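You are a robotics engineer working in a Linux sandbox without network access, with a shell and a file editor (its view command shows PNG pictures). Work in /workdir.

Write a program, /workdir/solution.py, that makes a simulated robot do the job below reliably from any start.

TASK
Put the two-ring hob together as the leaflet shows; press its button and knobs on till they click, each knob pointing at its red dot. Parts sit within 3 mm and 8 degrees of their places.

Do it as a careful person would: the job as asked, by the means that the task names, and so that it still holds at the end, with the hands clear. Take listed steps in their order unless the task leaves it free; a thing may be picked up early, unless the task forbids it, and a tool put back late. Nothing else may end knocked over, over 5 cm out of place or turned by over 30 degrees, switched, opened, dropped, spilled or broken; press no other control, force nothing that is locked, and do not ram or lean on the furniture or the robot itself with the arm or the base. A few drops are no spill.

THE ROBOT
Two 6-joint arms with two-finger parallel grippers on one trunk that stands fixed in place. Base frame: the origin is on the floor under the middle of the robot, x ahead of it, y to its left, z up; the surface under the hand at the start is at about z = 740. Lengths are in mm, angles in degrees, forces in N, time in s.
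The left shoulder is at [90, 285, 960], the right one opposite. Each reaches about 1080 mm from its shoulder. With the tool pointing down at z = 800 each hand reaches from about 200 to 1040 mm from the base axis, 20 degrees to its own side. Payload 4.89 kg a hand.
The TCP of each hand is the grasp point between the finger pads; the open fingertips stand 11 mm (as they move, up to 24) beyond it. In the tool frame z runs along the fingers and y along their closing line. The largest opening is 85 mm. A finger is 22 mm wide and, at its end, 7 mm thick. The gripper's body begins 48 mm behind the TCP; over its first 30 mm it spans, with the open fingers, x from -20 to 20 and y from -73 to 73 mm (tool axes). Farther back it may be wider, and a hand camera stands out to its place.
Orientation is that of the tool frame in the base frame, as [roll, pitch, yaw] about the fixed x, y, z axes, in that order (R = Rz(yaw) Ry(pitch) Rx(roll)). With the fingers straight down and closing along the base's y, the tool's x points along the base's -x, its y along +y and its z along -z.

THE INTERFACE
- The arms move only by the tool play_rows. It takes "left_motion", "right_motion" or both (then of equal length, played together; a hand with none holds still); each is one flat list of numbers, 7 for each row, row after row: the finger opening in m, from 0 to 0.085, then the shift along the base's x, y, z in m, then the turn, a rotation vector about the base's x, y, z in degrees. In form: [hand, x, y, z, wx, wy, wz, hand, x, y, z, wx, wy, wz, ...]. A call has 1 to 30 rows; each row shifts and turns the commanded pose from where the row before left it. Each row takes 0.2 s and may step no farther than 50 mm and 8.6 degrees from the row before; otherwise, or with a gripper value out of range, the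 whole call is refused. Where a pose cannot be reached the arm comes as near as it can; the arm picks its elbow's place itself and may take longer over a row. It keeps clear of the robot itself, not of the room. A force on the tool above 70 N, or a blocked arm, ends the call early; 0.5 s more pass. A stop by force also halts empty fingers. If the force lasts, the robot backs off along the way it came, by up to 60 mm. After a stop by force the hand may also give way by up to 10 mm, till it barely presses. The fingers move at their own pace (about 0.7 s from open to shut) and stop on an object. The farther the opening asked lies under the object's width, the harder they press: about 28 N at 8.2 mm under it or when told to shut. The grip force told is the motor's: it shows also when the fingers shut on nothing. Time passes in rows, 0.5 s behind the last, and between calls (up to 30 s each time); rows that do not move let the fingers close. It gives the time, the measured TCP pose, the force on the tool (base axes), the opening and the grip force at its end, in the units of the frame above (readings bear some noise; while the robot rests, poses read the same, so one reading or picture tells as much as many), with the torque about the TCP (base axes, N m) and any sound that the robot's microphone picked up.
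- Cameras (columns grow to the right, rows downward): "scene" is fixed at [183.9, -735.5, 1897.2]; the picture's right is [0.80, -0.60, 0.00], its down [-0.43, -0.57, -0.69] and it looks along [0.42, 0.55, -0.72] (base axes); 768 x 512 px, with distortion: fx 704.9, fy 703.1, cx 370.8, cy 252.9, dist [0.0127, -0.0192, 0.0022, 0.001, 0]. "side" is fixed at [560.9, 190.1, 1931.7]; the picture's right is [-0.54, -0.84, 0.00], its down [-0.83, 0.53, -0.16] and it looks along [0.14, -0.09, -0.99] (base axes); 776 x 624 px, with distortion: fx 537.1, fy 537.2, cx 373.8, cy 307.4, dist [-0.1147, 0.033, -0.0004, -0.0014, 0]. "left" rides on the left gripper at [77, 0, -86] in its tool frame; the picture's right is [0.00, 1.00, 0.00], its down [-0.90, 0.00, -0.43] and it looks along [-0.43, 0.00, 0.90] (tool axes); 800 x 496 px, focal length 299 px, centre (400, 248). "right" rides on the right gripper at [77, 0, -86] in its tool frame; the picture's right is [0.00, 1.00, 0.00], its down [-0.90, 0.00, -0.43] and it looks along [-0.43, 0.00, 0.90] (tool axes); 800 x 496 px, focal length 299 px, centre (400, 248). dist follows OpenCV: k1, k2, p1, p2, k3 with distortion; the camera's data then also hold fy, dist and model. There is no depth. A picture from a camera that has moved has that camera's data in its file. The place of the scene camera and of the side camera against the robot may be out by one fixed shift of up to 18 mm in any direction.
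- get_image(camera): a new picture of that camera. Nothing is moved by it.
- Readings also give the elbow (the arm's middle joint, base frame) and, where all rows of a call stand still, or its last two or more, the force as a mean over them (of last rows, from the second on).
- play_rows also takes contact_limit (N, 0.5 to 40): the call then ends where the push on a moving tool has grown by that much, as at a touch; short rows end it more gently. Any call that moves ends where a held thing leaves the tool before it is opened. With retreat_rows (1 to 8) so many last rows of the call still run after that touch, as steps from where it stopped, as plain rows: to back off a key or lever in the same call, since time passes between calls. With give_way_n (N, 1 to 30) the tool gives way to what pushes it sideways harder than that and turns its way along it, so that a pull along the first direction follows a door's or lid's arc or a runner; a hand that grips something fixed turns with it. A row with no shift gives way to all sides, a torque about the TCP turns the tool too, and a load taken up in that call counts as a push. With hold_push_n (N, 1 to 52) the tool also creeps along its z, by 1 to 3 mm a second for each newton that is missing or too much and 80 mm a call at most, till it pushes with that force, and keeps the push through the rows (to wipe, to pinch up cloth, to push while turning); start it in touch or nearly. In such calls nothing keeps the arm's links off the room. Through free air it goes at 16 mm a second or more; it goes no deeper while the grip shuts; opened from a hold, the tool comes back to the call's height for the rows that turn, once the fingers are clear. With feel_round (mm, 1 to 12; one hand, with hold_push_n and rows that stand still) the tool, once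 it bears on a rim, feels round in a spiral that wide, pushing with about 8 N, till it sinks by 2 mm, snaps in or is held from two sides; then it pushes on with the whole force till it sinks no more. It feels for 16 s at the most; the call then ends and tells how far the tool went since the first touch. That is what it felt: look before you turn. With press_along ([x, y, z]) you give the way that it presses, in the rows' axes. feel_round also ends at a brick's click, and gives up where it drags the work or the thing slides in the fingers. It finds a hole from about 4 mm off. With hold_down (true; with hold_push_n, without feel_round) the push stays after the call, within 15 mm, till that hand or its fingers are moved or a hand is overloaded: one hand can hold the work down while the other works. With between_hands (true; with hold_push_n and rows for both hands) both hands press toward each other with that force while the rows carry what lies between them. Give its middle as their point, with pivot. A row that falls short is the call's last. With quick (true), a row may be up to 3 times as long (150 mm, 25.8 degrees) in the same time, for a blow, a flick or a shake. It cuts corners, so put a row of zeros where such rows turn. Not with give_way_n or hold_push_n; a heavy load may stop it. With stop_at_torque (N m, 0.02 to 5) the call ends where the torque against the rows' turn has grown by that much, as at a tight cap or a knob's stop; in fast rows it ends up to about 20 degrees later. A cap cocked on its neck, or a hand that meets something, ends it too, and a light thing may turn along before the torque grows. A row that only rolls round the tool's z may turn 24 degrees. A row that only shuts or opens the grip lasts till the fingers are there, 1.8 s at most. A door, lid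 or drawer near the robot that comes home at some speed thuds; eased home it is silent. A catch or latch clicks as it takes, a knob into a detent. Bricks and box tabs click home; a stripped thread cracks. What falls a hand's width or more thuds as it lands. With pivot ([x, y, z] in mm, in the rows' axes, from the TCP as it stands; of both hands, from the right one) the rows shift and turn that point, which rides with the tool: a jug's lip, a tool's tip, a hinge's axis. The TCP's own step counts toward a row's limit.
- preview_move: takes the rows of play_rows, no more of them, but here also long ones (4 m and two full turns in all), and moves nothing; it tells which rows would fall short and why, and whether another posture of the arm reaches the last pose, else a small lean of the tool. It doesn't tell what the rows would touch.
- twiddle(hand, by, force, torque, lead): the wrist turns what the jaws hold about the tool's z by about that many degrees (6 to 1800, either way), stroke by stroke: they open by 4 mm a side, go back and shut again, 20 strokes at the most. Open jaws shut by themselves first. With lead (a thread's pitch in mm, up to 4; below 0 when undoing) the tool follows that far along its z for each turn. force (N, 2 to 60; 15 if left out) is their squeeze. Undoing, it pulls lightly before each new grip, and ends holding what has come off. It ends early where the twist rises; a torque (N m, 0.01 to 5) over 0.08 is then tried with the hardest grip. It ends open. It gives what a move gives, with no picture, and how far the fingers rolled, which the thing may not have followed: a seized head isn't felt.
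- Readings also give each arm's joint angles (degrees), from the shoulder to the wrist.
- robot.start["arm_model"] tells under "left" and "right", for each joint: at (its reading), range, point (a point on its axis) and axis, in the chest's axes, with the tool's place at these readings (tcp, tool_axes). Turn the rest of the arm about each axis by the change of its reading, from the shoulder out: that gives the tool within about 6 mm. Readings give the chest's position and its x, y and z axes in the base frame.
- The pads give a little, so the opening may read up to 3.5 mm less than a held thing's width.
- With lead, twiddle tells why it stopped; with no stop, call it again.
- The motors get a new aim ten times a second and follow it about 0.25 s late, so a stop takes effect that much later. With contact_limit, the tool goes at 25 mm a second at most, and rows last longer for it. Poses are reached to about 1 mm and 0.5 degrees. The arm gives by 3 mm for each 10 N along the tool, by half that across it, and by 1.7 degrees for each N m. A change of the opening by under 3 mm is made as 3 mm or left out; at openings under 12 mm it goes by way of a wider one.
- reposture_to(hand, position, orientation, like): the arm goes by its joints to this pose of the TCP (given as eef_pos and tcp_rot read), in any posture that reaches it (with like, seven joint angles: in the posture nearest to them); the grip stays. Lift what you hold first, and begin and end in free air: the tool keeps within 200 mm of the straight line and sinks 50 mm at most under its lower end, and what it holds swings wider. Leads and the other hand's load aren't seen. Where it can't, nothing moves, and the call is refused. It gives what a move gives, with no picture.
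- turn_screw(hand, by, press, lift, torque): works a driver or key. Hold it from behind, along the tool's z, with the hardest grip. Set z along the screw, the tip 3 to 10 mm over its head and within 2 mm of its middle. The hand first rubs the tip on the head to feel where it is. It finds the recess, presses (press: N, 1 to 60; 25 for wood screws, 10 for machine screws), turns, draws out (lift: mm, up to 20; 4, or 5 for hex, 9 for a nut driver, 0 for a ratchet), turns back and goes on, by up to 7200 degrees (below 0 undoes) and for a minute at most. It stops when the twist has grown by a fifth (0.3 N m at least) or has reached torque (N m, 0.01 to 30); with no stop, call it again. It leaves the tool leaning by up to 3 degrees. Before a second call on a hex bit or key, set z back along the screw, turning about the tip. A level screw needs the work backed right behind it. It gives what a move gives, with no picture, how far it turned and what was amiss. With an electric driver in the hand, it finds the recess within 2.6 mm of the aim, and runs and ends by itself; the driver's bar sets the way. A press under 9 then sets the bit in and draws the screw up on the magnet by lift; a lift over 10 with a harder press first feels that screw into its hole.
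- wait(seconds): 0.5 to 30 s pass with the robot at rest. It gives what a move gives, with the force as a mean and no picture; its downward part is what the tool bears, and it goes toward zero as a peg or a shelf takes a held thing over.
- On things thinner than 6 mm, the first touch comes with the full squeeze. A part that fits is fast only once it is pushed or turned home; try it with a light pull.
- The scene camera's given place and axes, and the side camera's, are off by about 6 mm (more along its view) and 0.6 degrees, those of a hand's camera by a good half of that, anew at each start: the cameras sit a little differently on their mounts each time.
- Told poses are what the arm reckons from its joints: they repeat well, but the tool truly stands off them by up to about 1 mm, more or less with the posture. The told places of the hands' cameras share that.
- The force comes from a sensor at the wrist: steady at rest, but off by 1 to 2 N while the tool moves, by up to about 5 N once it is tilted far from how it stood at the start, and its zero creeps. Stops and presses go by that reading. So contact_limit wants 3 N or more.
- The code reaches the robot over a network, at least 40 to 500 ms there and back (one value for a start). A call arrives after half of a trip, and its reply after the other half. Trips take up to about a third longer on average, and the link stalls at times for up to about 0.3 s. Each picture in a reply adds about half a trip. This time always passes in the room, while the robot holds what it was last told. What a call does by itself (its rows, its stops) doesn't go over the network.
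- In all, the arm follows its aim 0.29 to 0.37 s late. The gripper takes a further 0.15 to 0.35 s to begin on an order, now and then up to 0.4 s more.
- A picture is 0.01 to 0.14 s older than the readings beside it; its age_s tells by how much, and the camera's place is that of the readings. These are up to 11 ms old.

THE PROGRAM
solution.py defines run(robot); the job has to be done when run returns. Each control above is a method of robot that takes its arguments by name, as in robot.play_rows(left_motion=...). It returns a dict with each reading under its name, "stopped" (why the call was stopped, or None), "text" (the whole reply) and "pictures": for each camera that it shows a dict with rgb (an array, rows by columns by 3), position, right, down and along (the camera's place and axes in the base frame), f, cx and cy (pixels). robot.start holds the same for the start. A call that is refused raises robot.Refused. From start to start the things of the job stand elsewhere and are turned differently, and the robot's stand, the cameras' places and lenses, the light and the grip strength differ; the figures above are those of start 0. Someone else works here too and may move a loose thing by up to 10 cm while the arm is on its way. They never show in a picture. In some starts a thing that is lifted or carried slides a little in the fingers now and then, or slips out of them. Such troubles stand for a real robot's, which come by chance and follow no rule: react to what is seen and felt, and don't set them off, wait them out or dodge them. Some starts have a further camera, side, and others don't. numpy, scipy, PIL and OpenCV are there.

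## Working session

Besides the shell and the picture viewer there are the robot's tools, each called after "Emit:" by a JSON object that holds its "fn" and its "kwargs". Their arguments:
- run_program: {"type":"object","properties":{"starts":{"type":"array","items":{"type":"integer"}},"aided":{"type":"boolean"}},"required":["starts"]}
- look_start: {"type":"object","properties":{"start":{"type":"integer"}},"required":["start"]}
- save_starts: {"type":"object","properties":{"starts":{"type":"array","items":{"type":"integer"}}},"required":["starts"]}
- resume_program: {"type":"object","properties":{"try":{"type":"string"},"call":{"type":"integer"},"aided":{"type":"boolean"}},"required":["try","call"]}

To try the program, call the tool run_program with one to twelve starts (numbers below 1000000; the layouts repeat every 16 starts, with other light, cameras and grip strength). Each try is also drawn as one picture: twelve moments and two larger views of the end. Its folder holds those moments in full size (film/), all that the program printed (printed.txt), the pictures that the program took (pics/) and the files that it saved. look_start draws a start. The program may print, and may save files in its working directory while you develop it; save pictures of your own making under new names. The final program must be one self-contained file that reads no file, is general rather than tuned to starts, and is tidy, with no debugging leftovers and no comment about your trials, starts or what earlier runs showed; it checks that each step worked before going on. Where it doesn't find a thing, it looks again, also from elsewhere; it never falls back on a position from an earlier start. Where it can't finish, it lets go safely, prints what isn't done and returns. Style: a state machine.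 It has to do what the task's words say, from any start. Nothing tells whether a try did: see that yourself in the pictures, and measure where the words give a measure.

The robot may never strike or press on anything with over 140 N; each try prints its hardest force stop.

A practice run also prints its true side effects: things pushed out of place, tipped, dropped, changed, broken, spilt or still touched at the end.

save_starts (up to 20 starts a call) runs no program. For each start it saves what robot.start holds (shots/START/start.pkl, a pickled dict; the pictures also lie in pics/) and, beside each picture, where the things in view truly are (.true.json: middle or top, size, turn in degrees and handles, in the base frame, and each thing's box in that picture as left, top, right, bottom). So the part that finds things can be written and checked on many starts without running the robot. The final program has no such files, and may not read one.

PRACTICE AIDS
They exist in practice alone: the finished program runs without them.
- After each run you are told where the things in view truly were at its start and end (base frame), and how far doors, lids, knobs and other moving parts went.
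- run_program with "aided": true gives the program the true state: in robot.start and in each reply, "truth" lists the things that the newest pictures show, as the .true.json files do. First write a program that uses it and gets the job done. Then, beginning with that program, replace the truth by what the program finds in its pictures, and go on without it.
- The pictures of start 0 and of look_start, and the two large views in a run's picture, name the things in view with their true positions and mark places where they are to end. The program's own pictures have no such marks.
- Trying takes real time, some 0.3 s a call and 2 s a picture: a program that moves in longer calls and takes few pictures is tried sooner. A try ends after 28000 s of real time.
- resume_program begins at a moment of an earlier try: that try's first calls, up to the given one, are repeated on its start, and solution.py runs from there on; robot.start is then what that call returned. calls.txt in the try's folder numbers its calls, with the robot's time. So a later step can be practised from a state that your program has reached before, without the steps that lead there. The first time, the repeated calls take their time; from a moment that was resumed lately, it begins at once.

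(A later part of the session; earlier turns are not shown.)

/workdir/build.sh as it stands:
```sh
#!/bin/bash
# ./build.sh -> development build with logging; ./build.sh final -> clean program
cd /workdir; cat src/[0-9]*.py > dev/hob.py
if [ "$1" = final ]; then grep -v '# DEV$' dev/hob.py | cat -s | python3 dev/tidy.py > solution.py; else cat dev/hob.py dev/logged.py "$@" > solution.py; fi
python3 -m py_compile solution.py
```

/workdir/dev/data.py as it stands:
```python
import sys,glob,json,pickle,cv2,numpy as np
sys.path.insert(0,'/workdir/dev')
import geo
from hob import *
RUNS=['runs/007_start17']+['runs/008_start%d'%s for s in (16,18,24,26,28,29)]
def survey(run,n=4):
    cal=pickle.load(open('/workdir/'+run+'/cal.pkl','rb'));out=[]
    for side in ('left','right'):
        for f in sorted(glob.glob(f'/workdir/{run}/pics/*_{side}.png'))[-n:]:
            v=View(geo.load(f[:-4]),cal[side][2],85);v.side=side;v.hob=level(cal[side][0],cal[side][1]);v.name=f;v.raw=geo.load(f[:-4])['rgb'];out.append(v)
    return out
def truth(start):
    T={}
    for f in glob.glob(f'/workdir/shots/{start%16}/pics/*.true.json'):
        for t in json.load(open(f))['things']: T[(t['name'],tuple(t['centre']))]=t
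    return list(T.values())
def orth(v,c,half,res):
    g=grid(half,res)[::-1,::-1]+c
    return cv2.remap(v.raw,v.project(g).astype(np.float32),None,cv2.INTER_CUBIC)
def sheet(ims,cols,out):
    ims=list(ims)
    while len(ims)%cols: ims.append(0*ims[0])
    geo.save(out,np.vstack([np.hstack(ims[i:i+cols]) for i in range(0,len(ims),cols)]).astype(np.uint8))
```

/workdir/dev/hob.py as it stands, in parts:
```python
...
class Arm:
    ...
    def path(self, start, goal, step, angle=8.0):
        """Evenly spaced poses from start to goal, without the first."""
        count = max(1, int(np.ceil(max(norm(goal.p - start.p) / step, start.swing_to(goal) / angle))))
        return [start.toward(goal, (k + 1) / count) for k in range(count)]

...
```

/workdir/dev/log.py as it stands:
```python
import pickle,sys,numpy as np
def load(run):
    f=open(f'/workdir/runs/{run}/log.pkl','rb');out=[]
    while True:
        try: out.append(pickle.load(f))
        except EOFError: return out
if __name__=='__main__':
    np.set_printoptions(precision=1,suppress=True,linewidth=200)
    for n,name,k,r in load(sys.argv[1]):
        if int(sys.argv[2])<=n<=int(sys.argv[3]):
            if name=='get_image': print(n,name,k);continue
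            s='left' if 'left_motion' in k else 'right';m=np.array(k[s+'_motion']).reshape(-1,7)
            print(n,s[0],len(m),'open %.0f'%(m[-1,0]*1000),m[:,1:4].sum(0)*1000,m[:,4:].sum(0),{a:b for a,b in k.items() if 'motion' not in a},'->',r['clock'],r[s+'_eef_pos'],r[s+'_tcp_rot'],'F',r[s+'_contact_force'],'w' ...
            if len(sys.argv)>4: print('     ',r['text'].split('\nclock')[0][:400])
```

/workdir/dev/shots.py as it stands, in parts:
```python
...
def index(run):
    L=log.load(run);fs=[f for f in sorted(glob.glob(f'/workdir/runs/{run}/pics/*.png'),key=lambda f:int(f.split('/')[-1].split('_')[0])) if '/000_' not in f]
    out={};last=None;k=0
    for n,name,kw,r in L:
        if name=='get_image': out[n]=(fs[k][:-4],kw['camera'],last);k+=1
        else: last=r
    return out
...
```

```bash
cd /workdir && cat src/9_job.py; cat dev/logged.py
```

```text
# ---------------------------------------------------------------- the job

MOST_FAILURES = 10  # for each part
OVERVIEWS = ((690, 60, 1110), (760, 160, 1100), (600, -60, 1120), (780, -40, 1080))
CALIBRATION_VIEWS = ((200, -15, 200), (150, 0, 190), (95, 12, 190), (15, 12, 200), (15, 32, 190))
SURVEY_VIEWS = ((-200, 100), (-190, 380), (-20, 370), (130, 350))
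SEARCH_SIDES = ((15, 18), (70, 25), (-10, 5), (130, 10))
SEEN = 0.55     # the share of its edges by which a part is known where it is expected
AIMS = ((0, 0, 0), (0, 0, 0), (0.9, 0, 0), (-0.5, 0.8, 0), (-0.5, -0.8, 0))
PUSHES = (25, 30, 36)


class Assembly:
    """The state machine. Each state does one step, checks it and returns the next state."""

    def __init__(self, robot):
        self.robot = robot
        self.arms = [Arm(robot, "left"), Arm(robot, "right")]
        self.arm = self.bench = self.slot = self.plan = None
        self.held = None    # the frame of the part in the hand, in the tool's frame
        self.shunned = []   # grasps of the present part that didn't work
        self.failures = self.detours = self.searches = self.aims = 0
        self.last_seen = None   # where a part was before it went missing

    def run(self):
        state = self.locate_hob
        while state:
            try:
                state = state()
            except (Trouble, self.robot.Refused) as trouble:
                print(f"{self.slot.name if self.slot else 'hob'}: {trouble}")
                self.dev('TROUBLE', str(trouble))  # DEV
                self.failures += 1
                state = self.recover if self.failures <= MOST_FAILURES else self.give_up
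        undone = [slot.name for slot in SLOTS if not self.bench or slot not in self.bench.fitted]
        print("Not done: " + ", ".join(undone) if undone else "The hob is put together.")

    def dev(self, *a):  # DEV
        print(f"[{self.arm.reply['clock']:.0f} #{self.robot.calls}]", *[np.round(x, 1) if isinstance(x, np.ndarray) else round(x, 2) if isinstance(x, float) else x for x in a], file=open('dev.txt', 'a'))  # DEV

    # ------------------------------------------------------------ getting about

    def park(self, arm):
        goal = Pose(vec(480, arm.sign * 520, 1060), -arm.sign * 120)
        if norm(arm.pose.p - goal.p) > 10:
            self.travel(arm, goal)

    def use(self, arm):
        """Makes this the working arm, with the other one out of its way."""
        for other in self.arms:
            if other is not arm:
                self.park(other)
        self.arm = arm
        if self.bench:
            self.bench.hob = arm.hob or self.bench.hob

    def travel(self, arm, goal):
        part = self.plan.part if self.held else None
        load = Part(part.kind, self.held).points() if part else ()
        waypoints = route(self.bench, arm, goal, load, part) if self.bench else [goal]
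        if waypoints is None:
            raise Trouble(f"the {arm.side} arm has no free way")
        for waypoint in waypoints:
            arm.move(waypoint, 30 if part else 45)

    def look_down(self, arm, spot, height=330, offset=15, tilt=18):
        self.use(arm)
        arm.opening = FULL_OPENING
        self.travel(arm, arm.viewpoint(spot, arm.outward(spot, offset), tilt, height))
        return arm.look()

    def hob_in(self, view, *more_parts):
        """The hob's frame as this picture has it, free of the arm's own error at this pose."""
        view = view.without([part for part in self.bench.parts() if part not in self.bench.loose] + list(more_parts))
        frame, share = fit_edges(view, plate_outline, self.bench.hob, [1.2, 1.2, 0.7, 0, 0, 0.15], (5, 3, 1.5))
        self.dev('   hob', self.bench.hob.local(frame.p), round(frame.yaw - self.bench.hob.yaw, 2), round(share, 2))  # DEV
        return frame if share > 0.5 else self.bench.hob

    def holds(self):
        width = self.slot.kind.width
        return 0.95 * width - 4 < self.arm.width < width + 3

    def pose_for(self, frame, near_yaw):
        """The tool's pose that brings the held part to a frame."""
        return Pose.of(frame @ self.held.inverse(), near_yaw)

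    def upright(self, seat, yaw):
        """A seat turned about its axis as near to a yaw as the part allows."""
        period = self.slot.kind.period if self.plan.slot else 0
        return level(seat.p, yaw + (wrap(seat.yaw - yaw, period) if period else 0))

    def measure_held(self):
        """The part in the fingers and the hob, both from one picture."""
        arm = self.arm
        if not self.holds():
            raise Trouble("the part slipped out of the fingers")
        view = arm.look()
        part = fit_held(view, self.slot.kind, arm.tool, self.held)
        self.dev('   in hand', arm.tool.local(part.frame.p) - self.held.p, part.frame.lean, round(part.share, 2), round(part.in_sight, 2), arm.width)  # DEV
        if part.share > SEEN:
            self.held = arm.tool.inverse() @ part.frame
        elif self.plan.slot:
            raise Trouble("the part can't be made out in the fingers")
        return arm.tool @ self.held, self.hob_in(view, part)

    # ------------------------------------------------------------ states: getting to know the table

    def locate_hob(self):
        for place, arm in itertools.product(OVERVIEWS, self.arms):
            self.use(arm)
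            arm.move(Pose(vec(*place) * (1, arm.sign, 1), -arm.sign * 180, -12))
            hob = find_hob(arm.look(), TABLE_ABOUT + PLATE_HEIGHT)
            if hob:
                self.bench = Bench(hob)
                return self.calibrate
        raise Trouble("it isn't in sight")

    def calibrate(self):
        """Each arm feels the plate's height, then fits its camera's mount and the hob to views from all round."""
        for arm in (arm for arm in self.arms if arm.hob is None):
            self.use(arm)
            spot = Pose(self.bench.hob(vec(-95, arm.sign * 145, 0)), -arm.sign * 180)
            arm.opening = 20
            self.travel(arm, spot.shifted(70 * UP))
            if not arm.move(spot, 3, TOUCH):
                raise Trouble("its plate wasn't felt")
            hob = level(np.r_[self.bench.hob.p[:2], arm.tool.p[2] - tip_reach(20)], self.bench.hob.yaw)
            arm.move(spot.shifted(120 * UP))
            arm.opening = FULL_OPENING
            views, middle = [], hob(vec(-10, arm.sign * 50, 0))
            for offset, tilt, height in CALIBRATION_VIEWS:
                arm.move(arm.viewpoint(middle, arm.outward(middle, offset), tilt, height))
                views.append(arm.look())
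            sightings = [(view, marks) for view in views if len(marks := find_marks(view, hob, 9)) >= 2]
            if len(sightings) < 3:
                raise Trouble("too few of its holes were seen")
            hob, mount, miss = fit_hob(*zip(*sightings), hob, arm.mount, [20, 20, 0.3, 5], [3, 3, 3, 0.35, 0.35, 0.35])
            if miss > 0.5:
                raise Trouble("its holes don't fit the pictures")
            arm.hob, arm.mount = hob, mount
            self.dev(arm.side, 'hob', hob.p, mount, round(miss, 2))  # DEV
            self.robot.keep(arm.side, (hob.p, hob.yaw, mount))  # DEV
            self.survey(arm)
        for arm in reversed(self.arms):
            if any(self.bench.missing(kind) > 0 for kind in KINDS):
                self.survey(arm, *SEARCH_SIDES[1])
        return self.choose

    def survey(self, arm, offset=15, tilt=18):
        for x, y in SURVEY_VIEWS:
            spot = arm.hob(vec(x, arm.sign * y, -PLATE_HEIGHT))
            self.bench.observe(self.look_down(arm, spot, 330, offset, tilt), spot, 265)

    def search(self):
        """Looks for a missing part: where it was last, then over the whole table, each time from another side."""
        kind = self.slot.kind
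        offset, tilt = SEARCH_SIDES[self.searches % len(SEARCH_SIDES)]
        self.searches += 1
        if self.last_seen is not None:
            spot = np.r_[self.last_seen[:2], self.bench.table]
            self.bench.observe(self.look_down(self.arm, spot, 280, offset, tilt), spot, 220)
        for arm in sorted(self.arms, key=lambda arm: arm is not self.arm):
            if self.bench.missing(kind) > 0:
                self.survey(arm, offset, tilt)
        if self.bench.missing(kind) > 0:
            raise Trouble("the part isn't in sight")
        return self.choose

    # ------------------------------------------------------------ states: one part

    def choose(self):
        """Plans the leaflet's next step."""
        bench = self.bench
        slot = next((slot for slot in SLOTS if slot not in bench.fitted), None)
        if slot is None:
            return self.finish
        if slot is not self.slot:
            self.slot, self.shunned, self.last_seen = slot, [], None
            self.failures = self.detours = self.searches = 0
        parts = sorted((part for part in bench.loose if part.kind is slot.kind), key=lambda part: -part.merit)
        parts = parts[:len(parts) + min(bench.missing(slot.kind), 0)]
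        if not parts:
            return self.search
        parts.sort(key=lambda part: (part.frame.p[2] < bench.hob.p[2] - 20,
                                     -bench.hob.local(part.frame.p)[1] * slot.seat.p[1]))
        plans = (plan_for(bench, self.arms, part, slot, self.shunned, self.detours < 2) for part in parts)
        self.plan = next(filter(None, plans), None)
        if self.plan is None:
            self.lose(parts[0], parts[0].frame.p)
            raise Trouble("no grasp of the part is free")
        p = self.plan; self.dev(slot.name, p.arm.side, 'STAGE' * (not p.slot), 'yaw', p.pick.pose.yaw, p.place.pose.yaw, 'tilt', p.pick.pose.tilt, 'cost', p.cost)  # DEV
        return self.approach

    def approach(self):
        """Hovers over the part and makes sure that it is still there, with room for the fingers."""
        plan, arm, kind = self.plan, self.plan.arm, self.slot.kind
        self.use(arm)
        arm.opening = open_for(kind)
        self.travel(arm, plan.pick.hover)
        view, known = arm.look(), plan.part.frame
        loosely = 2 * (known.tilt > 3)
        part = fit_part(view, kind, known, 3, loosely, loosely, (6, 3, 1.5))
        self.dev('   seen', part.frame.p - known.p, wrap(part.frame.yaw - known.yaw), round(part.share, 2), round(part.in_sight, 2))  # DEV
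        if part.share < SEEN or not has_finish(view, kind, part.frame):
            self.lose(plan.part, known.p)
            self.bench.observe(view, known.p, 130)
            raise Trouble("the part is no longer where it was")
        self.bench.forget(plan.part)
        self.bench.observe(view.without([part]), known.p, kind.radius + 70)
        self.bench.loose = [other for other in self.bench.loose if not overlap(other, part)] + [part]
        turned = wrap(part.frame.yaw - known.yaw)
        yaw = plan.pick.pose.yaw + turned * bool(kind.period)
        pick = picking(self.bench, arm, part, yaw, plan.pick.pose.tilt, plan.lowest)
        if pick is None:
            raise Trouble("the grasp is no longer free")
        self.plan = replace(plan, part=part, pick=pick)
        return self.grasp

    def grasp(self):
        plan, arm, kind = self.plan, self.arm, self.slot.kind
        pose = plan.pick.pose
        self.travel(arm, plan.pick.hover)
        if not arm.move(pose.shifted(plan.pick.out * 0.06), 4, TOUCH):
            arm.nudge(pose.p - arm.tool.p, 2)
        if norm(arm.tool.p - pose.p) > 2.5:
            arm.move(plan.pick.hover, 15)
            raise Trouble("the hand met something on its way down")
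        arm.grip(0)
        part = fit_part(arm.look(), kind, plan.part.frame, 2, 0.3, 0.7, (6, 3, 1.5))
        self.dev('   grip', arm.width, 'moved', arm.tool.local(part.frame.p) - arm.tool.local(plan.part.frame.p), round(part.share, 2), 'miss', arm.tool.p - pose.p)  # DEV
        if not self.holds() or part.share < SEEN:
            arm.grip(open_for(kind))
            arm.move(plan.pick.hover, 15)
            raise Trouble("the fingers didn't close on the part as planned")
        self.held = arm.tool.inverse() @ part.frame
        arm.move(plan.pick.hover, 10)
        return self.carry

    def carry(self):
        plan = self.plan
        plan.goal = self.upright(plan.goal, (plan.place.pose.frame @ self.held).yaw)
        self.travel(self.arm, self.pose_for(plan.goal.shifted(plan.place.out), plan.place.pose.yaw))
        self.aims = 0
        return self.align

    def align(self):
        """Lines the part up over its seat, by one picture of both."""
        plan, arm, slot = self.plan, self.arm, self.plan.slot
        frame, hob = self.measure_held()
        seat = plan.goal
        if slot:
            below = self.bench.fitted[slot.on].p - slot.on.seat.p if slot.on else 0
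            seat = hob @ slot.seat.shifted(below * vec(0.7, 0.7, 0) + AIMS[self.aims])
        plan.goal = self.upright(seat, frame.yaw)
        home = self.pose_for(plan.goal, arm.pose.yaw)
        if slot and (frame.tilt > 15 or not arm.reaches(home, 2, 1)
                     or clearance(self.bench, arm, [home], open_for(slot.kind), (), plan.part, False) < -0.5):
            raise Trouble("the part has shifted too far in the fingers")
        arm.move(home.shifted((frame.p[2] - plan.goal.p[2]) * UP), 10)
        return self.lower

    def lower(self):
        """Goes down in stages that each correct the aim, and on till the part comes to rest."""
        arm, goal = self.arm, self.plan.goal
        entry = self.plan.slot.entry if self.plan.slot else 0
        arm.sounds = ""

        def to_go():
            return goal.p - arm.tool(self.held.p)

        for rise in (entry + 10, entry + 6, entry + 2.5):
            if to_go()[2] + rise < -2 and arm.nudge(to_go() + rise * UP, 4):
                break
            self.dev('   stage', to_go())  # DEV
        for _ in range(4):
            before = arm.tool.p[2]
            arm.nudge(to_go() * (0.5, 0.5, 1) - 6 * UP, 1.5)
            self.dev('   touch at', -to_go(), vec(*arm.reply[arm.side + '_contact_force']), arm.reply['stopped'] is not None, arm.sounds)  # DEV
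            if to_go()[2] > -1.2 or arm.tool.p[2] > before - 1:
                break
        return self.verify if self.plan.slot else self.release

    def verify(self):
        """Looks whether the part, still held, is down on its seat; if not, lifts it for another aim."""
        arm, slot = self.arm, self.slot
        frame, hob = self.measure_held()
        seat = hob @ slot.seat
        off = frame.p - seat.p
        turned = wrap(frame.yaw - seat.yaw, slot.kind.period) if slot.kind.period else 0
        self.dev('   seated', off, frame.lean, turned)  # DEV
        if "snap" in arm.sounds:
            return self.release
        if off[2] < (3.5 if slot.clicks else 2) and norm(off[:2]) < 3.5 and frame.tilt < 4.5 and abs(turned) < 4:
            if norm(off[:2]) > 1 and not slot.clicks:
                arm.nudge(-off * (1, 1, 0), 1, 2 * TOUCH)
            return self.click if slot.clicks else self.release
        self.aims += 1
        arm.move(arm.pose.shifted(max(slot.entry + 13 - off[2], 8) * UP), 8)
        self.dev('NOTE another aim')  # DEV
        if self.aims == len(AIMS):
            raise Trouble("the part doesn't go onto its seat")
        return self.align

    def click(self):
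        for force in PUSHES:
            self.arm.push(force)
            self.dev('   pushed', self.arm.tool(self.held.p) - self.plan.goal.p, vec(*self.arm.reply[self.arm.side + '_contact_force']), self.arm.sounds)  # DEV
            if "snap" in self.arm.sounds:
                return self.release
        self.arm.move(self.arm.pose.shifted(STANDOFF * UP), 10)
        raise Trouble("the part doesn't click")

    def release(self):
        plan, arm = self.plan, self.arm
        plan.part.frame = arm.tool @ self.held
        arm.grip(open_for(plan.part.kind))
        self.held = None
        arm.move(arm.pose.shifted(STANDOFF * UP), 15)
        if plan.slot:
            return self.check
        self.detours, self.shunned = self.detours + 1, []
        return self.choose

    def check(self):
        """Makes sure that the part sits in its place now that the hand is off it."""
        arm, slot, part = self.arm, self.slot, self.plan.part
        for offset in (None, 30, 110):
            view = arm.look() if offset is None else self.look_down(arm, part.frame.p, 220, offset, 15)
            hob = self.hob_in(view, part)
            seen = fit_part(view, slot.kind, self.upright(hob @ slot.seat, part.frame.yaw), 2, 0.5, 1, (6, 3, 1.5))
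            on_hob = hob.inverse() @ seen.frame
            self.dev('   placed', on_hob.p - slot.seat.p, on_hob.lean, on_hob.yaw, round(seen.share, 2))  # DEV
            if seen.share > SEEN:
                if norm(on_hob.p - slot.seat.p) > 2.8 and not slot.clicks:
                    part.frame = seen.frame
                    raise Trouble("the part sits beside its place")
                self.bench.forget(part)
                self.bench.fitted[slot] = on_hob
                return self.choose
        self.lose(part, part.frame.p)
        raise Trouble("the part isn't seen in its place")

    # ------------------------------------------------------------ states: trouble and the end

    def lose(self, part, place):
        self.bench.forget(part)
        self.last_seen, self.shunned = place, []

    def recover(self):
        """Frees the hand, then takes the job up again where it stands, with another grasp."""
        arm, plan = self.arm, self.plan
        if self.bench is None:
            return self.locate_hob
        if plan and plan.part in self.bench.loose:
            self.shunned.append((plan.arm, plan.pick.pose.yaw, plan.pick.pose.tilt))
        if self.held and self.holds():
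            return self.set_aside if plan.slot else self.let_go
        if self.held:
            self.lose(plan.part, arm.tool(self.held.p))
        self.held = self.plan = None
        arm.move(arm.raised(arm.pose, arm.pose.p[2] + 25), 15)
        if not all(arm.hob for arm in self.arms):
            return self.calibrate
        return self.search if self.slot and self.bench.missing(self.slot.kind) > 0 else self.choose

    def set_aside(self):
        """Takes the held part to a free spot on the table, to be grasped afresh."""
        plan, arm = self.plan, self.arm
        yaw = (arm.tool @ self.held).yaw
        for spot, swing in itertools.product(free_spots(self.bench, plan.part, self.slot), (0, 30, -30, 60, -60, 90, -90)):
            goal = level(spot.p, yaw + swing)
            place = placing(self.bench, arm, plan.part, self.pose_for(goal, arm.pose.yaw + swing))
            if place:
                self.plan = replace(plan, place=place, goal=goal, slot=None)
                return self.carry
        return self.let_go

    def let_go(self):
        """Lowers the held part straight down till it rests on something, and takes the hand off it."""
        arm, start = self.arm, self.arm.pose
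        arm.move(start.shifted((self.bench.table - 5 - arm.tool(self.held.p)[2]) * UP), 4, TOUCH)
        self.lose(self.plan.part, arm.tool(self.held.p))
        arm.grip(open_for(self.slot.kind))
        self.held = None
        arm.move(start, 15)
        return self.recover

    def give_up(self):
        if self.held and self.holds():
            with contextlib.suppress(Trouble, self.robot.Refused):
                self.let_go()
        return self.finish

    def finish(self):
        """Takes both hands well away from the work."""
        for arm in self.arms:
            with contextlib.suppress(Trouble, self.robot.Refused):
                self.park(arm)


def run(robot):
    robot = Logged(robot)  # DEV
    Assembly(robot).run()




class Logged:
    def __init__(self, robot):
        import pickle
        self.r, self.start, self.calls, self.kept, self.pickle, self.Refused = robot, robot.start, 0, {}, pickle, robot.Refused
        self.kept['start'] = {k: v for k, v in robot.start.items() if k != 'pictures'}
        np.set_printoptions(suppress=True, linewidth=200, legacy="1.25") if np.__version__ >= "2" else np.set_printoptions(suppress=True, linewidth=200)

    def keep(self, key, value):
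        self.kept[key] = value
        self.pickle.dump(self.kept, open('cal.pkl', 'wb'))

    def __getattr__(self, name):
        def call(**k):
            self.calls += 1
            r = getattr(self.r, name)(**k)
            self.pickle.dump((self.calls, name, k, {a: b for a, b in r.items() if a != 'pictures'}), open('log.pkl', 'ab'))
            return r
        return call
```

```bash
cd /workdir && ./build.sh && ls runs dev && cat dev/sum.py dev/shots.py
```

```text
dev:
__pycache__
base.py
collect.py
data.py
dims.py
geo.py
hob.py
kin.py
leaf.py
log.py
logged.py
m2.py
m3.py
meas.py
mont.py
replay.py
shots.py
sum.py
t1.py
t10.py
t11.py
t12.py
t13.py
t14.py
t15.py
t16.py
t17.py
t2.py
t3.py
t4.py
t5.py
t6.py
t7.py

runs:
002_start0
003_start6
004_start6
005_start6
006_start16
006_start17
006_start28
007_start17
008_start16
008_start18
008_start24
008_start26
008_start28
008_start29
009_start7
010_start0
010_start1
010_start2
010_start3
010_start4
010_start5
011_start10
011_start6
011_start8
011_start9
import sys,re,glob
import numpy as np
def nums(s): return [float(x) for x in re.findall(r'-?\d+\.?\d*(?:e-?\d+)?',s)]
for run in sys.argv[1:]:
  for d in sorted(glob.glob(f'/workdir/runs/{run}*')):
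    print('==',d.split('/')[-1]);cur=''
    for l in open(d+'/dev.txt'):
        t,rest=l.rstrip().split('] ',1);n=nums(rest);k=rest.split()[0]
        if not rest.startswith(' ') and ' yaw ' in rest: cur=re.sub(r'\s+',' ',rest);push=0;continue
        bad=k in('TROUBLE','NOTE');cl=re.match('(left|right) knob (left|right)|igniter',cur)
        if k=='seen': bad=max(map(abs,n[:3]))>3 or n[4]<.65
        if k=='grip': bad=max(map(abs,n[1:4]))>1.8 or n[4]<.65
        if k=='in': bad=max(map(abs,n[:3]))>1.5 or max(map(abs,n[3:5]))>2.5 or n[6]<.65
        if k=='hob': bad=max(map(abs,n[:3]))>1.5 or n[4]<.7
        if k=='touch': bad=abs(n[2]-(1.5 if cl else 0))>1.6 or max(map(abs,n[:2]))>1.5 or 'False' in rest
        if k=='seated': bad=np.hypot(*n[:2])>2 or abs(n[2]-(1.5 if cl else 0))>1.5 or max(map(abs,n[3:5]))>3 or abs(n[6])>2
        if k=='pushed': bad='snap' not in rest
        if k=='placed': bad=np.hypot(*n[:2])>1.6 or abs(n[2])>1.5 or max(map(abs,n[3:5]))>2.5 or n[7]<.65
        if bad: print(t,cur[:52],'::',re.sub(r'\s+',' ',rest)[:110])
from data import *
import log,functools
from scipy.spatial.transform import Rotation
np.set_printoptions(precision=2,suppress=True,linewidth=200)
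@functools.lru_cache(None)
def index(run):
    L=log.load(run);fs=[f for f in sorted(glob.glob(f'/workdir/runs/{run}/pics/*.png'),key=lambda f:int(f.split('/')[-1].split('_')[0])) if '/000_' not in f]
    out={};last=None;k=0
    for n,name,kw,r in L:
        if name=='get_image': out[n]=(fs[k][:-4],kw['camera'],last);k+=1
        else: last=r
    return out
def shot(run,n):
    f,side,r=index(run)[n];cal=pickle.load(open(f'/workdir/runs/{run}/cal.pkl','rb'))[side]
    p=geo.load(f);v=View(p,cal[2],r[side+'_gripper_width']);v.raw=p['rgb'];v.hob=level(cal[0],cal[1]);v.side=side;v.name=f
    v.tool=Frame(vec(*r[side+'_eef_pos']),Rotation.from_euler('xyz',r[side+'_tcp_rot'],degrees=True).as_matrix());v.width=r[side+'_gripper_width']
    return v
def overlay(v,k,f,half=None,size=400,text=''):
    half=half or (k.radius+12)/v.pixel_size(f.p)*1.1
    c=v.project(f(vec(0,0,k.height/2)));x,y=c.astype(int);z=size/(2*half)
    M=np.array([[z,0,size/2-z*x],[0,z,size/2-z*y]])
    im=cv2.warpAffine((255*(v.raw/255.)**.7).astype(np.uint8),M,(size,size),flags=cv2.INTER_CUBIC)
    P=f(outline_of(k)(v,f).points)
    for q,s in zip(v.project(P)@M[:,:2].T+M[:,2],v.sees(P)): cv2.circle(im,(int(round(q[0])),int(round(q[1]))),1,(0,255,0) if s else (255,0,0),-1)
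    cv2.putText(im,text,(3,14),0,.45,(0,255,255),1)
    return im
if __name__=='__main__':
    ims=[]
    for a in sys.argv[1:]:
        r,n=a.split(':');im=geo.load(index(r)[int(n)][0])['rgb'];cv2.putText(im,a,(3,14),0,.5,(0,255,0),1);ims.append(im)
    sheet(ims,2,'/workdir/v/a.png')
```

Emit:
{"fn": "run_program", "kwargs": {"starts": [11,12,13,14,15]}}

```text
start 11: the program ran to its end; ended at 672 s after 412 calls; force stops 0; side effects: none; picture: runs/012_start11/film.png
truly, at the start (base frame, mm): drip dish middle [597.0, 369.0, 747.0], turned -173.0 degrees; large burner middle [795.0, -361.0, 753.0], turned -100.0 degrees; large flame ring middle [774.0, 155.0, 747.0], turned -6.0 degrees; large burner cap middle [515.0, -365.0, 747.0], turned -21.0 degrees; pan support middle [845.0, 297.0, 775.0], turned -91.0 degrees; knob collar middle [539.0, -42.0, 744.0], turned -108.0 degrees; drip dish middle [612.0, -521.0, 747.0], turned 162.0 degrees; small burner middle [670.0, 180.0, 753.0], turned -149.0 degrees; small flame ring middle [656.0, -394.0, 747.0], turned 18.0 degrees; small burner cap middle [518.0, 43.0, 747.0], turned 122.0 degrees; pan support middle [781.0, -493.0, 775.0], turned 100.0 degrees; knob collar middle [558.0, -203.0, 744.0], turned -78.0 degrees; gas knob middle [475.0, -102.0, 754.0], turned 28.0 degrees; gas knob middle [497.0, -184.0, 754.0], turned 87.0 degrees; igniter button middle [556.0, -127.0, 748.0], turned 106.0 degrees; two-ring hob middle [722.0, -95.0, 786.0], turned -90.0 degrees
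truly, at the end (base frame, mm): drip dish middle [738.0, 1.0, 817.0], turned 156.0 degrees; large burner middle [738.0, 2.0, 827.0], turned -67.0 degrees; large flame ring middle [738.0, 1.0, 843.0], turned -18.0 degrees; large burner cap middle [738.0, 1.0, 852.0], turned 9.0 degrees; pan support middle [738.0, 1.0, 837.0], turned -90.0 degrees; knob collar middle [634.0, -23.0, 814.0], turned -104.0 degrees; drip dish middle [738.0, -191.0, 817.0], turned -168.0 degrees; small burner middle [738.0, -190.0, 827.0], turned 178.0 degrees; small flame ring middle [738.0, -190.0, 843.0], turned 38.0 degrees; small burner cap middle [738.0, -190.0, 852.0], turned 92.0 degrees; pan support middle [738.0, -190.0, 837.0], turned 90.0 degrees; knob collar middle [634.0, -166.0, 814.0], turned -79.0 degrees; gas knob middle [634.0, -23.0, 833.0], turned -89.0 degrees; gas knob middle [634.0, -167.0, 833.0], turned -90.0 degrees; igniter button middle [634.0, -95.0, 819.0], turned 106.0 degrees; spray face middle [680.0, 630.0, 833.0], turned -90.0 degrees
The hob is put together.

start 12: the program ran to its end; ended at 820 s after 475 calls; force stops 0; side effects: none; picture: runs/012_start12/film.png
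truly, at the start (base frame, mm): drip dish middle [744.0, 412.0, 747.0], turned -91.0 degrees; large burner middle [876.0, -260.0, 753.0], turned 93.0 degrees; large flame ring middle [920.0, 259.0, 747.0], turned -88.0 degrees; large burner cap middle [746.0, -254.0, 747.0], turned -110.0 degrees; pan support middle [939.0, 406.0, 775.0], turned -97.0 degrees; knob collar middle [655.0, 208.0, 744.0], turned -56.0 degrees; drip dish middle [697.0, -400.0, 747.0], turned -95.0 degrees; small burner middle [1013.0, 259.0, 753.0], turned 109.0 degrees; small flame ring middle [1026.0, -247.0, 747.0], turned -144.0 degrees; small burner cap middle [813.0, 239.0, 747.0], turned 170.0 degrees; pan support middle [894.0, -400.0, 775.0], turned -115.0 degrees; knob collar middle [718.0, -89.0, 744.0], turned 173.0 degrees; gas knob middle [706.0, 94.0, 754.0], turned -122.0 degrees; gas knob middle [651.0, -148.0, 754.0], turned 23.0 degrees; igniter button middle [670.0, -37.0, 748.0], turned -91.0 degrees
truly, at the end (base frame, mm): drip dish middle [888.0, 101.0, 817.0], turned -111.0 degrees; large burner middle [888.0, 101.0, 827.0], turned 113.0 degrees; large flame ring middle [889.0, 100.0, 843.0], turned -98.0 degrees; large burner cap middle [888.0, 101.0, 852.0], turned -80.0 degrees; pan support middle [889.0, 101.0, 837.0], turned -90.0 degrees; knob collar middle [784.0, 77.0, 814.0], turned -67.0 degrees; drip dish middle [888.0, -91.0, 817.0], turned -75.0 degrees; small burner middle [888.0, -91.0, 827.0], turned 100.0 degrees; small flame ring middle [888.0, -91.0, 843.0], turned -136.0 degrees; small burner cap middle [889.0, -91.0, 852.0], turned 170.0 degrees; pan support middle [888.0, -90.0, 837.0], turned -89.0 degrees; knob collar middle [784.0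, -67.0, 814.0], turned 170.0 degrees; gas knob middle [784.0, 77.0, 833.0], turned -91.0 degrees; gas knob middle [784.0, -67.0, 833.0], turned -90.0 degrees; igniter button middle [784.0, 5.0, 819.0], turned -77.0 degrees
large cap: the grasp is no longer free
The hob is put together.

start 13: the program ran to its end; ended at 720 s after 441 calls; force stops 0; side effects: none; picture: runs/012_start13/film.png
truly, at the start (base frame, mm): drip dish middle [531.0, 438.0, 747.0], turned 154.0 degrees; large burner middle [728.0, -267.0, 753.0], turned -15.0 degrees; large flame ring middle [852.0, 301.0, 747.0], turned 7.0 degrees; large burner cap middle [503.0, -189.0, 747.0], turned 90.0 degrees; pan support middle [726.0, 380.0, 775.0], turned -84.0 degrees; knob collar middle [640.0, 262.0, 744.0], turned 66.0 degrees; drip dish middle [566.0, -370.0, 747.0], turned -85.0 degrees; small burner middle [740.0, 243.0, 753.0], turned 89.0 degrees; small flame ring middle [874.0, -263.0, 747.0], turned 177.0 degrees; small burner cap middle [531.0, 247.0, 747.0], turned -152.0 degrees; pan support middle [759.0, -420.0, 775.0], turned 30.0 degrees; knob collar middle [624.0, -254.0, 744.0], turned 38.0 degrees; gas knob middle [548.0, 137.0, 754.0], turned -11.0 degrees; gas knob middle [562.0, -10.0, 754.0], turned -93.0 degrees; igniter button middle [502.0, 60.0, 748.0], turned -48.0 degrees; two-ring hob middle [721.0, 5.0, 786.0], turned -90.0 degrees
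truly, at the end (base frame, mm): drip dish middle [739.0, 101.0, 817.0], turned 124.0 degrees; large burner middle [738.0, 101.0, 827.0], turned 6.0 degrees; large flame ring middle [738.0, 101.0, 843.0], turned -12.0 degrees; large burner cap middle [738.0, 101.0, 852.0], turned 120.0 degrees; pan support middle [739.0, 102.0, 837.0], turned -90.0 degrees; knob collar middle [635.0, 76.0, 814.0], turned 47.0 degrees; drip dish middle [738.0, -91.0, 817.0], turned -66.0 degrees; small burner middle [739.0, -91.0, 827.0], turned 61.0 degrees; small flame ring middle [738.0, -91.0, 843.0], turned -159.0 degrees; small burner cap middle [738.0, -90.0, 852.0], turned 178.0 degrees; pan support middle [738.0, -91.0, 837.0], turned 90.0 degrees; knob collar middle [634.0, -66.0, 814.0], turned 58.0 degrees; gas knob middle [634.0, 77.0, 833.0], turned -89.0 degrees; gas knob middle [634.0, -67.0, 833.0], turned -86.0 degrees; igniter button middle [634.0, 5.0, 819.0], turned -40.0 degrees; shower body middle [721.0, 730.0, 765.0], turned -90.0 degrees
The hob is put together.

start 14: the program ran to its end; ended at 716 s after 421 calls; force stops 0; side effects: none; picture: runs/012_start14/film.png
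truly, at the start (base frame, mm): drip dish middle [667.0, 491.0, 747.0], turned -67.0 degrees; large burner middle [915.0, -302.0, 753.0], turned 25.0 degrees; large flame ring middle [665.0, 261.0, 747.0], turned -101.0 degrees; large burner cap middle [581.0, -197.0, 747.0], turned -89.0 degrees; pan support middle [932.0, 367.0, 775.0], turned -179.0 degrees; knob collar middle [636.0, 336.0, 744.0], turned -102.0 degrees; drip dish middle [615.0, -370.0, 747.0], turned -14.0 degrees; small burner middle [549.0, 269.0, 753.0], turned 79.0 degrees; small flame ring middle [766.0, -243.0, 747.0], turned 125.0 degrees; small burner cap middle [786.0, 300.0, 747.0], turned -131.0 degrees; pan support middle [780.0, -384.0, 775.0], turned -94.0 degrees; knob collar middle [594.0, -67.0, 744.0], turned 103.0 degrees; gas knob middle [557.0, 173.0, 754.0], turned 156.0 degrees; gas knob middle [584.0, 7.0, 754.0], turned 127.0 degrees; igniter button middle [609.0, 73.0, 748.0], turned -56.0 degrees; two-ring hob middle [771.0, 5.0, 786.0], turned -90.0 degrees
truly, at the end (base frame, mm): drip dish middle [788.0, 101.0, 817.0], turned -101.0 degrees; large burner middle [788.0, 101.0, 827.0], turned 56.0 degrees; large flame ring middle [788.0, 101.0, 843.0], turned -111.0 degrees; large burner cap middle [787.0, 101.0, 852.0], turned -59.0 degrees; pan support middle [789.0, 102.0, 837.0], turned 180.0 degrees; knob collar middle [684.0, 77.0, 814.0], turned -122.0 degrees; drip dish middle [788.0, -90.0, 817.0], turned 6.0 degrees; small burner middle [788.0, -91.0, 827.0], turned 51.0 degrees; small flame ring middle [788.0, -91.0, 843.0], turned 135.0 degrees; small burner cap middle [788.0, -91.0, 852.0], turned -162.0 degrees; pan support middle [788.0, -90.0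, 837.0], turned -90.0 degrees; knob collar middle [684.0, -67.0, 814.0], turned 103.0 degrees; gas knob middle [684.0, 77.0, 833.0], turned -90.0 degrees; gas knob middle [684.0, -67.0, 833.0], turned -90.0 degrees; igniter button middle [684.0, 5.0, 819.0], turned -55.0 degrees; spray face middle [730.0, 730.0, 833.0], turned -90.0 degrees
left drip dish: the hand met something on its way down
left drip dish: the part is no longer where it was
The hob is put together.

start 15: the program ran to its end; ended at 724 s after 427 calls; force stops 0; side effects: none; picture: runs/012_start15/film.png
truly, at the start (base frame, mm): drip dish middle [637.0, 447.0, 747.0], turned -13.0 degrees; large burner middle [892.0, -306.0, 753.0], turned 53.0 degrees; large flame ring middle [658.0, 285.0, 747.0], turned 117.0 degrees; large burner cap middle [629.0, -276.0, 747.0], turned -29.0 degrees; pan support middle [851.0, 352.0, 775.0], turned -92.0 degrees; knob collar middle [645.0, -72.0, 744.0], turned -64.0 degrees; drip dish middle [732.0, -390.0, 747.0], turned 1.0 degrees; small burner middle [797.0, 198.0, 753.0], turned -101.0 degrees; small flame ring middle [756.0, -284.0, 747.0], turned 109.0 degrees; small burner cap middle [619.0, 184.0, 747.0], turned -178.0 degrees; pan support middle [932.0, -441.0, 775.0], turned -3.0 degrees; knob collar middle [757.0, -502.0, 744.0], turned 138.0 degrees; gas knob middle [621.0, 98.0, 754.0], turned 62.0 degrees; gas knob middle [609.0, -139.0, 754.0], turned 7.0 degrees; igniter button middle [587.0, -20.0, 748.0], turned 31.0 degrees
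truly, at the end (base frame, mm): drip dish middle [838.0, 51.0, 817.0], turned -43.0 degrees; large burner middle [838.0, 51.0, 827.0], turned 73.0 degrees; large flame ring middle [838.0, 51.0, 843.0], turned 107.0 degrees; large burner cap middle [838.0, 51.0, 852.0], turned 1.0 degrees; pan support middle [838.0, 51.0, 837.0], turned -90.0 degrees; knob collar middle [734.0, 27.0, 814.0], turned -54.0 degrees; drip dish middle [839.0, -141.0, 817.0], turned 22.0 degrees; small burner middle [838.0, -141.0, 827.0], turned -120.0 degrees; small flame ring middle [838.0, -140.0, 843.0], turned 116.0 degrees; small burner cap middle [838.0, -141.0, 852.0], turned 152.0 degrees; pan support middle [838.0, -141.0, 837.0], turned 0.0 degrees; knob collar middle [734.0, -117.0, 814.0], turned 176.0 degrees; gas knob middle [734.0, 27.0, 833.0], turned -88.0 degrees; gas knob middle [734.0, -117.0, 833.0], turned -90.0 degrees; igniter button middle [734.0, -45.0, 819.0], turned 41.0 degrees; spray face middle [780.0, 680.0, 833.0], turned -90.0 degrees
right knob collar: the fingers didn't close on the part as planned
right knob collar: the part is no longer where it was
The hob is put together.
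```

```bash
cd /workdir && python3 dev/sum.py 012
```

```text
== 012_start11
[657 #403 igniter button left yaw -160.0 -150.0 tilt 0 cost 0. ::  touch at [-0.1 -0.1 8.2] [ 0.1 -0.8 -1.1] True
[660 #405 igniter button left yaw -160.0 -150.0 tilt 0 cost 0. ::  hob [0. 0. 0.] 0.0 0.0
== 012_start12
[289 #154 small burner left yaw -70.0 -80.0 tilt 28 cost 5.09 ::  seen [-1.2 0.3 0. ] 0.0 0.6 1.0
[390 #212 small flame ring right STAGE yaw 60.0 90.0 tilt 28 c ::  hob [0.3 0.6 0.2] -0.02 0.5
[451 #250 large cap left yaw -60.0 -40.0 tilt 10 cost 3.39 :: TROUBLE the grasp is no longer free
[705 #406 left knob left yaw -170.0 -137.8 tilt 0 cost 2.6 ::  touch at [0.1 0. 3.2] [-0.8 0.9 -0.7] True
[751 #432 right knob right yaw 140.0 27.1 tilt 0 cost 3.35 ::  touch at [ 0.1 0. 12.7] [-1. -0.3 1.3] True
[753 #433 right knob right yaw 140.0 27.1 tilt 0 cost 3.35 ::  touch at [ 0.1 -0.1 12.6] [-0.8 -0.2 1. ] True
[753 #434 right knob right yaw 140.0 27.1 tilt 0 cost 3.35 ::  seated [ 0.2 0.4 12.3] [-0.1 -0. 0. ] 0.61
[754 #435 right knob right yaw 140.0 27.1 tilt 0 cost 3.35 :: NOTE another aim
[806 #468 igniter button left yaw -100.0 -90.0 tilt 0 cost 0.0 ::  seated [ 0. -0.3 -0.2] [ 0.2 0.2 -0. ] 0
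== 012_start13
[233 #133 small burner right yaw 80.0 60.0 tilt 10 cost 0.92 ::  in hand [ 1.4 -0.3 1.9] [ 0.4 -0.6 0. ] 0.93 0.82 43.9
[240 #138 small burner right yaw 80.0 60.0 tilt 10 cost 0.92 ::  touch at [ 0.1 0.1 13. ] [0.1 1. 0.7] True
[242 #139 small burner right yaw 80.0 60.0 tilt 10 cost 0.92 ::  touch at [ 0.1 -0.1 13. ] [0.4 1.3 0.8] True
[242 #140 small burner right yaw 80.0 60.0 tilt 10 cost 0.92 ::  seated [-0. 0.2 12.9] [ 0.4 0.5 -0. ] 0
[243 #141 small burner right yaw 80.0 60.0 tilt 10 cost 0.92 :: NOTE another aim
[250 #147 small burner right yaw 80.0 60.0 tilt 10 cost 0.92 ::  touch at [-0.6 0.5 13.4] [-0.2 0.6 1.2] True
[251 #148 small burner right yaw 80.0 60.0 tilt 10 cost 0.92 ::  touch at [ 0.1 -0.7 12.2] [-0.2 0.3 0.7] True
[252 #149 small burner right yaw 80.0 60.0 tilt 10 cost 0.92 ::  touch at [ 0.2 -0.6 12.4] [-0.6 -1.3 0.7] True
[252 #150 small burner right yaw 80.0 60.0 tilt 10 cost 0.92 ::  seated [ 0.3 -0.4 12.6] [-0.6 0.1 0. ] 0
[254 #151 small burner right yaw 80.0 60.0 tilt 10 cost 0.92 :: NOTE another aim
[260 #157 small burner right yaw 80.0 60.0 tilt 10 cost 0.92 ::  touch at [ 0.4 0.7 13.4] [-0.2 0.7 1.2] True
[610 #371 left knob left yaw -150.0 -230.0 tilt 0 cost 2.98 ::  touch at [ 0.2 0.1 11.9] [0.6 0.1 1.7] True
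[612 #372 left knob left yaw -150.0 -230.0 tilt 0 cost 2.98 ::  touch at [ 0.2 0.1 11.9] [1.2 0.1 1.8] True
[612 #373 left knob left yaw -150.0 -230.0 tilt 0 cost 2.98 ::  seated [-0.5 -0.3 12. ] [-0.3 -0.6 0. ] 0.15
[613 #374 left knob left yaw -150.0 -230.0 tilt 0 cost 2.98 :: NOTE another aim
[619 #380 left knob left yaw -150.0 -230.0 tilt 0 cost 2.98 ::  touch at [ 0.4 0.1 11.8] [ 1. -0.7 2.6] True
[675 #414 right knob right yaw 170.0 173.4 tilt 0 cost 2.54 ::  placed [-1.9 -0.1 -0. ] [-0.1 0. 0. ] 2.5 0.6
== 012_start14
[121 #62 left drip dish left yaw -50.0 -80.0 tilt 0 cost 0.2 :: TROUBLE the hand met something on its way down
[125 #66 left drip dish left yaw -80.0 -110.0 tilt 0 cost 0.3 ::  seen [ 0.8 -0.8 0. ] 0.0 0.08 0.93
[125 #66 left drip dish left yaw -80.0 -110.0 tilt 0 cost 0.3 :: TROUBLE the part is no longer where it was
[657 #386 right knob right yaw 80.0 222.9 tilt 10 cost 3.7 ::  touch at [ 0.1 -0.3 12.6] [ 1.5 -0.4 -1. ] True
== 012_start15
[544 #320 right knob collar right yaw 110.0 140.0 tilt 0 cost  ::  grip 0.0 moved [-1.9 -0.8 -0. ] 0.39 miss [ 0.2 0.3 -0.1]
[548 #322 right knob collar right yaw 110.0 140.0 tilt 0 cost  :: TROUBLE the fingers didn't close on the part as planned
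[552 #326 right knob collar right yaw 140.0 170.0 tilt 0 cost  ::  seen [-1. -0.1 0. ] 0.0 0.14 1.0
[552 #326 right knob collar right yaw 140.0 170.0 tilt 0 cost  :: TROUBLE the part is no longer where it was
[659 #388 right knob right yaw 120.0 23.9 tilt 10 cost 3.07 ::  in hand [-1.6 0.4 -0.4] [ 0.2 -0.4 0. ] 0.92 0.75 33.4
```

```bash
cd /workdir && python3 dev/log.py 012_start14 56 67 | cut -c1-260; sed -n 1,14p runs/012_start14/dev.txt; python3 -c "
import sys; sys.path.insert(0,'dev')
from shots import *
print([n for n in index('012_start14') if 50<n<75]);print([n for n in index('012_start15') if 310<n<335])"
```

```text
56 l 6 open 54 [   0.3    1.1 -244.7] [0. 0. 0.] {} -> 111.1 [666.1, 491.9, 814.4] [179.7, -0.1, -49.9] F [0.4, 0.5, 0.1] w 54.4  
57 get_image {'camera': 'left'}
58 l 1 open 54 [0.  0.  1.2] [0. 0. 0.] {} -> 113.6 [666.3, 492.0, 815.9] [179.9, -0.1, -49.9] F [0.1, 0.5, -0.1] w 54.4  
59 l 1 open 54 [ 0.3 -0.7 -0.3] [0. 0. 0.] {} -> 114.6 [666.3, 492.0, 815.9] [179.9, -0.1, -49.9] F [-0.1, 0.6, 0.1] w 54.4  
60 l 12 open 54 [  0.3  -0.7 -47.3] [0. 0. 0.] {'contact_limit': 4.0} -> 117.9 [666.9, 490.2, 769.1] [179.9, -0.1, -49.9] F [-0.1, 0.3, 0.6] w 54.4  
61 l 2 open 54 [-0.3  1.1 -3.5] [0. 0. 0.] {'contact_limit': 4.0} -> 119.2 [666.6, 491.3, 768.9] [179.9, -0.1, -49.9] F [-0.2, 0.0, 0.5] w 54.4 stopped in row 2 (left hand): the force on the tool changed  
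62 l 4 open 54 [-0.   0.  46.7] [0. 0. 0.] {} -> 120.8 [666.2, 491.7, 816.1] [179.9, -0.1, -49.9] F [-0.2, 0.2, -0.1] w 54.4  
63 l 2 open 54 [ 0.  0. 25.] [0. 0. 0.] {} -> 122.1 [666.1, 491.7, 840.6] [179.9, -0.1, -49.9] F [0.2, 0.2, 0.1] w 54.4  
64 l 5 open 54 [ 0.5 -0.4  0. ] [  0.   0. -30.] {} -> 124.1 [666.8, 491.2, 840.4] [179.9, -0.1, -79.8] F [-0.3, -0.1, 0.0] w 54.4  
65 l 1 open 54 [ -0.2   0.1 -24.8] [0. 0. 0.] {} -> 125.1 [666.3, 491.2, 816.0] [179.8, -0.2, -79.7] F [-0.4, 0.4, 0.4] w 54.4  
66 get_image {'camera': 'left'}
67 l 2 open 54 [ 0.  0. 25.] [0. 0. 0.] {} -> 128.0 [666.8, 491.1, 840.9] [179.9, -0.2, -79.7] F [0.2, 0.1, -0.1] w 54.4  
[28 #17] left hob [787.7   5.6 809.7] [ 2.5 -1.9  1.5 -0.1  0.  -0.3] 0.09
[79 #42] right hob [788.6   4.9 809.6] [ 1.1  2.8  2.9  0.   0.2 -0. ] 0.06
[99 #52] left drip dish left  yaw -50.0 -80.0 tilt 0 cost 0.2
[111 #57]    seen [ 0.2 -0.2  0. ] 0.0 0.97 0.93
[121 #62] TROUBLE the hand met something on its way down
[122 #63] left drip dish left  yaw -80.0 -110.0 tilt 0 cost 0.32
[125 #66]    seen [ 0.8 -0.8  0. ] 0.0 0.08 0.93
[125 #66] TROUBLE the part is no longer where it was
[128 #67] left drip dish left  yaw -50.0 -90.0 tilt 0 cost 0.23
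[131 #70]    seen [0.1 0.  0. ] 0.0 0.97 0.93
[139 #74]    grip 43.2 moved [ 0.   0.2 -0.2] 0.98 miss [0.2 0.1 0.3]
[147 #78]    in hand [ 0.3  0.2 -0.1] [-0.   0.1  0. ] 0.97 0.73 43.2
[147 #78]    hob [-0.2 -0.2 -0.2] 0.02 1.0
[150 #80]    stage [ -0.4   0.5 -28.1]
[52, 57, 66, 70, 74]
[315, 320, 326, 330, 334]
```

```bash
cd /workdir && python3 dev/shots.py 012_start14:57 012_start14:66 012_start15:315 012_start15:320
```

```text
(no output)
```

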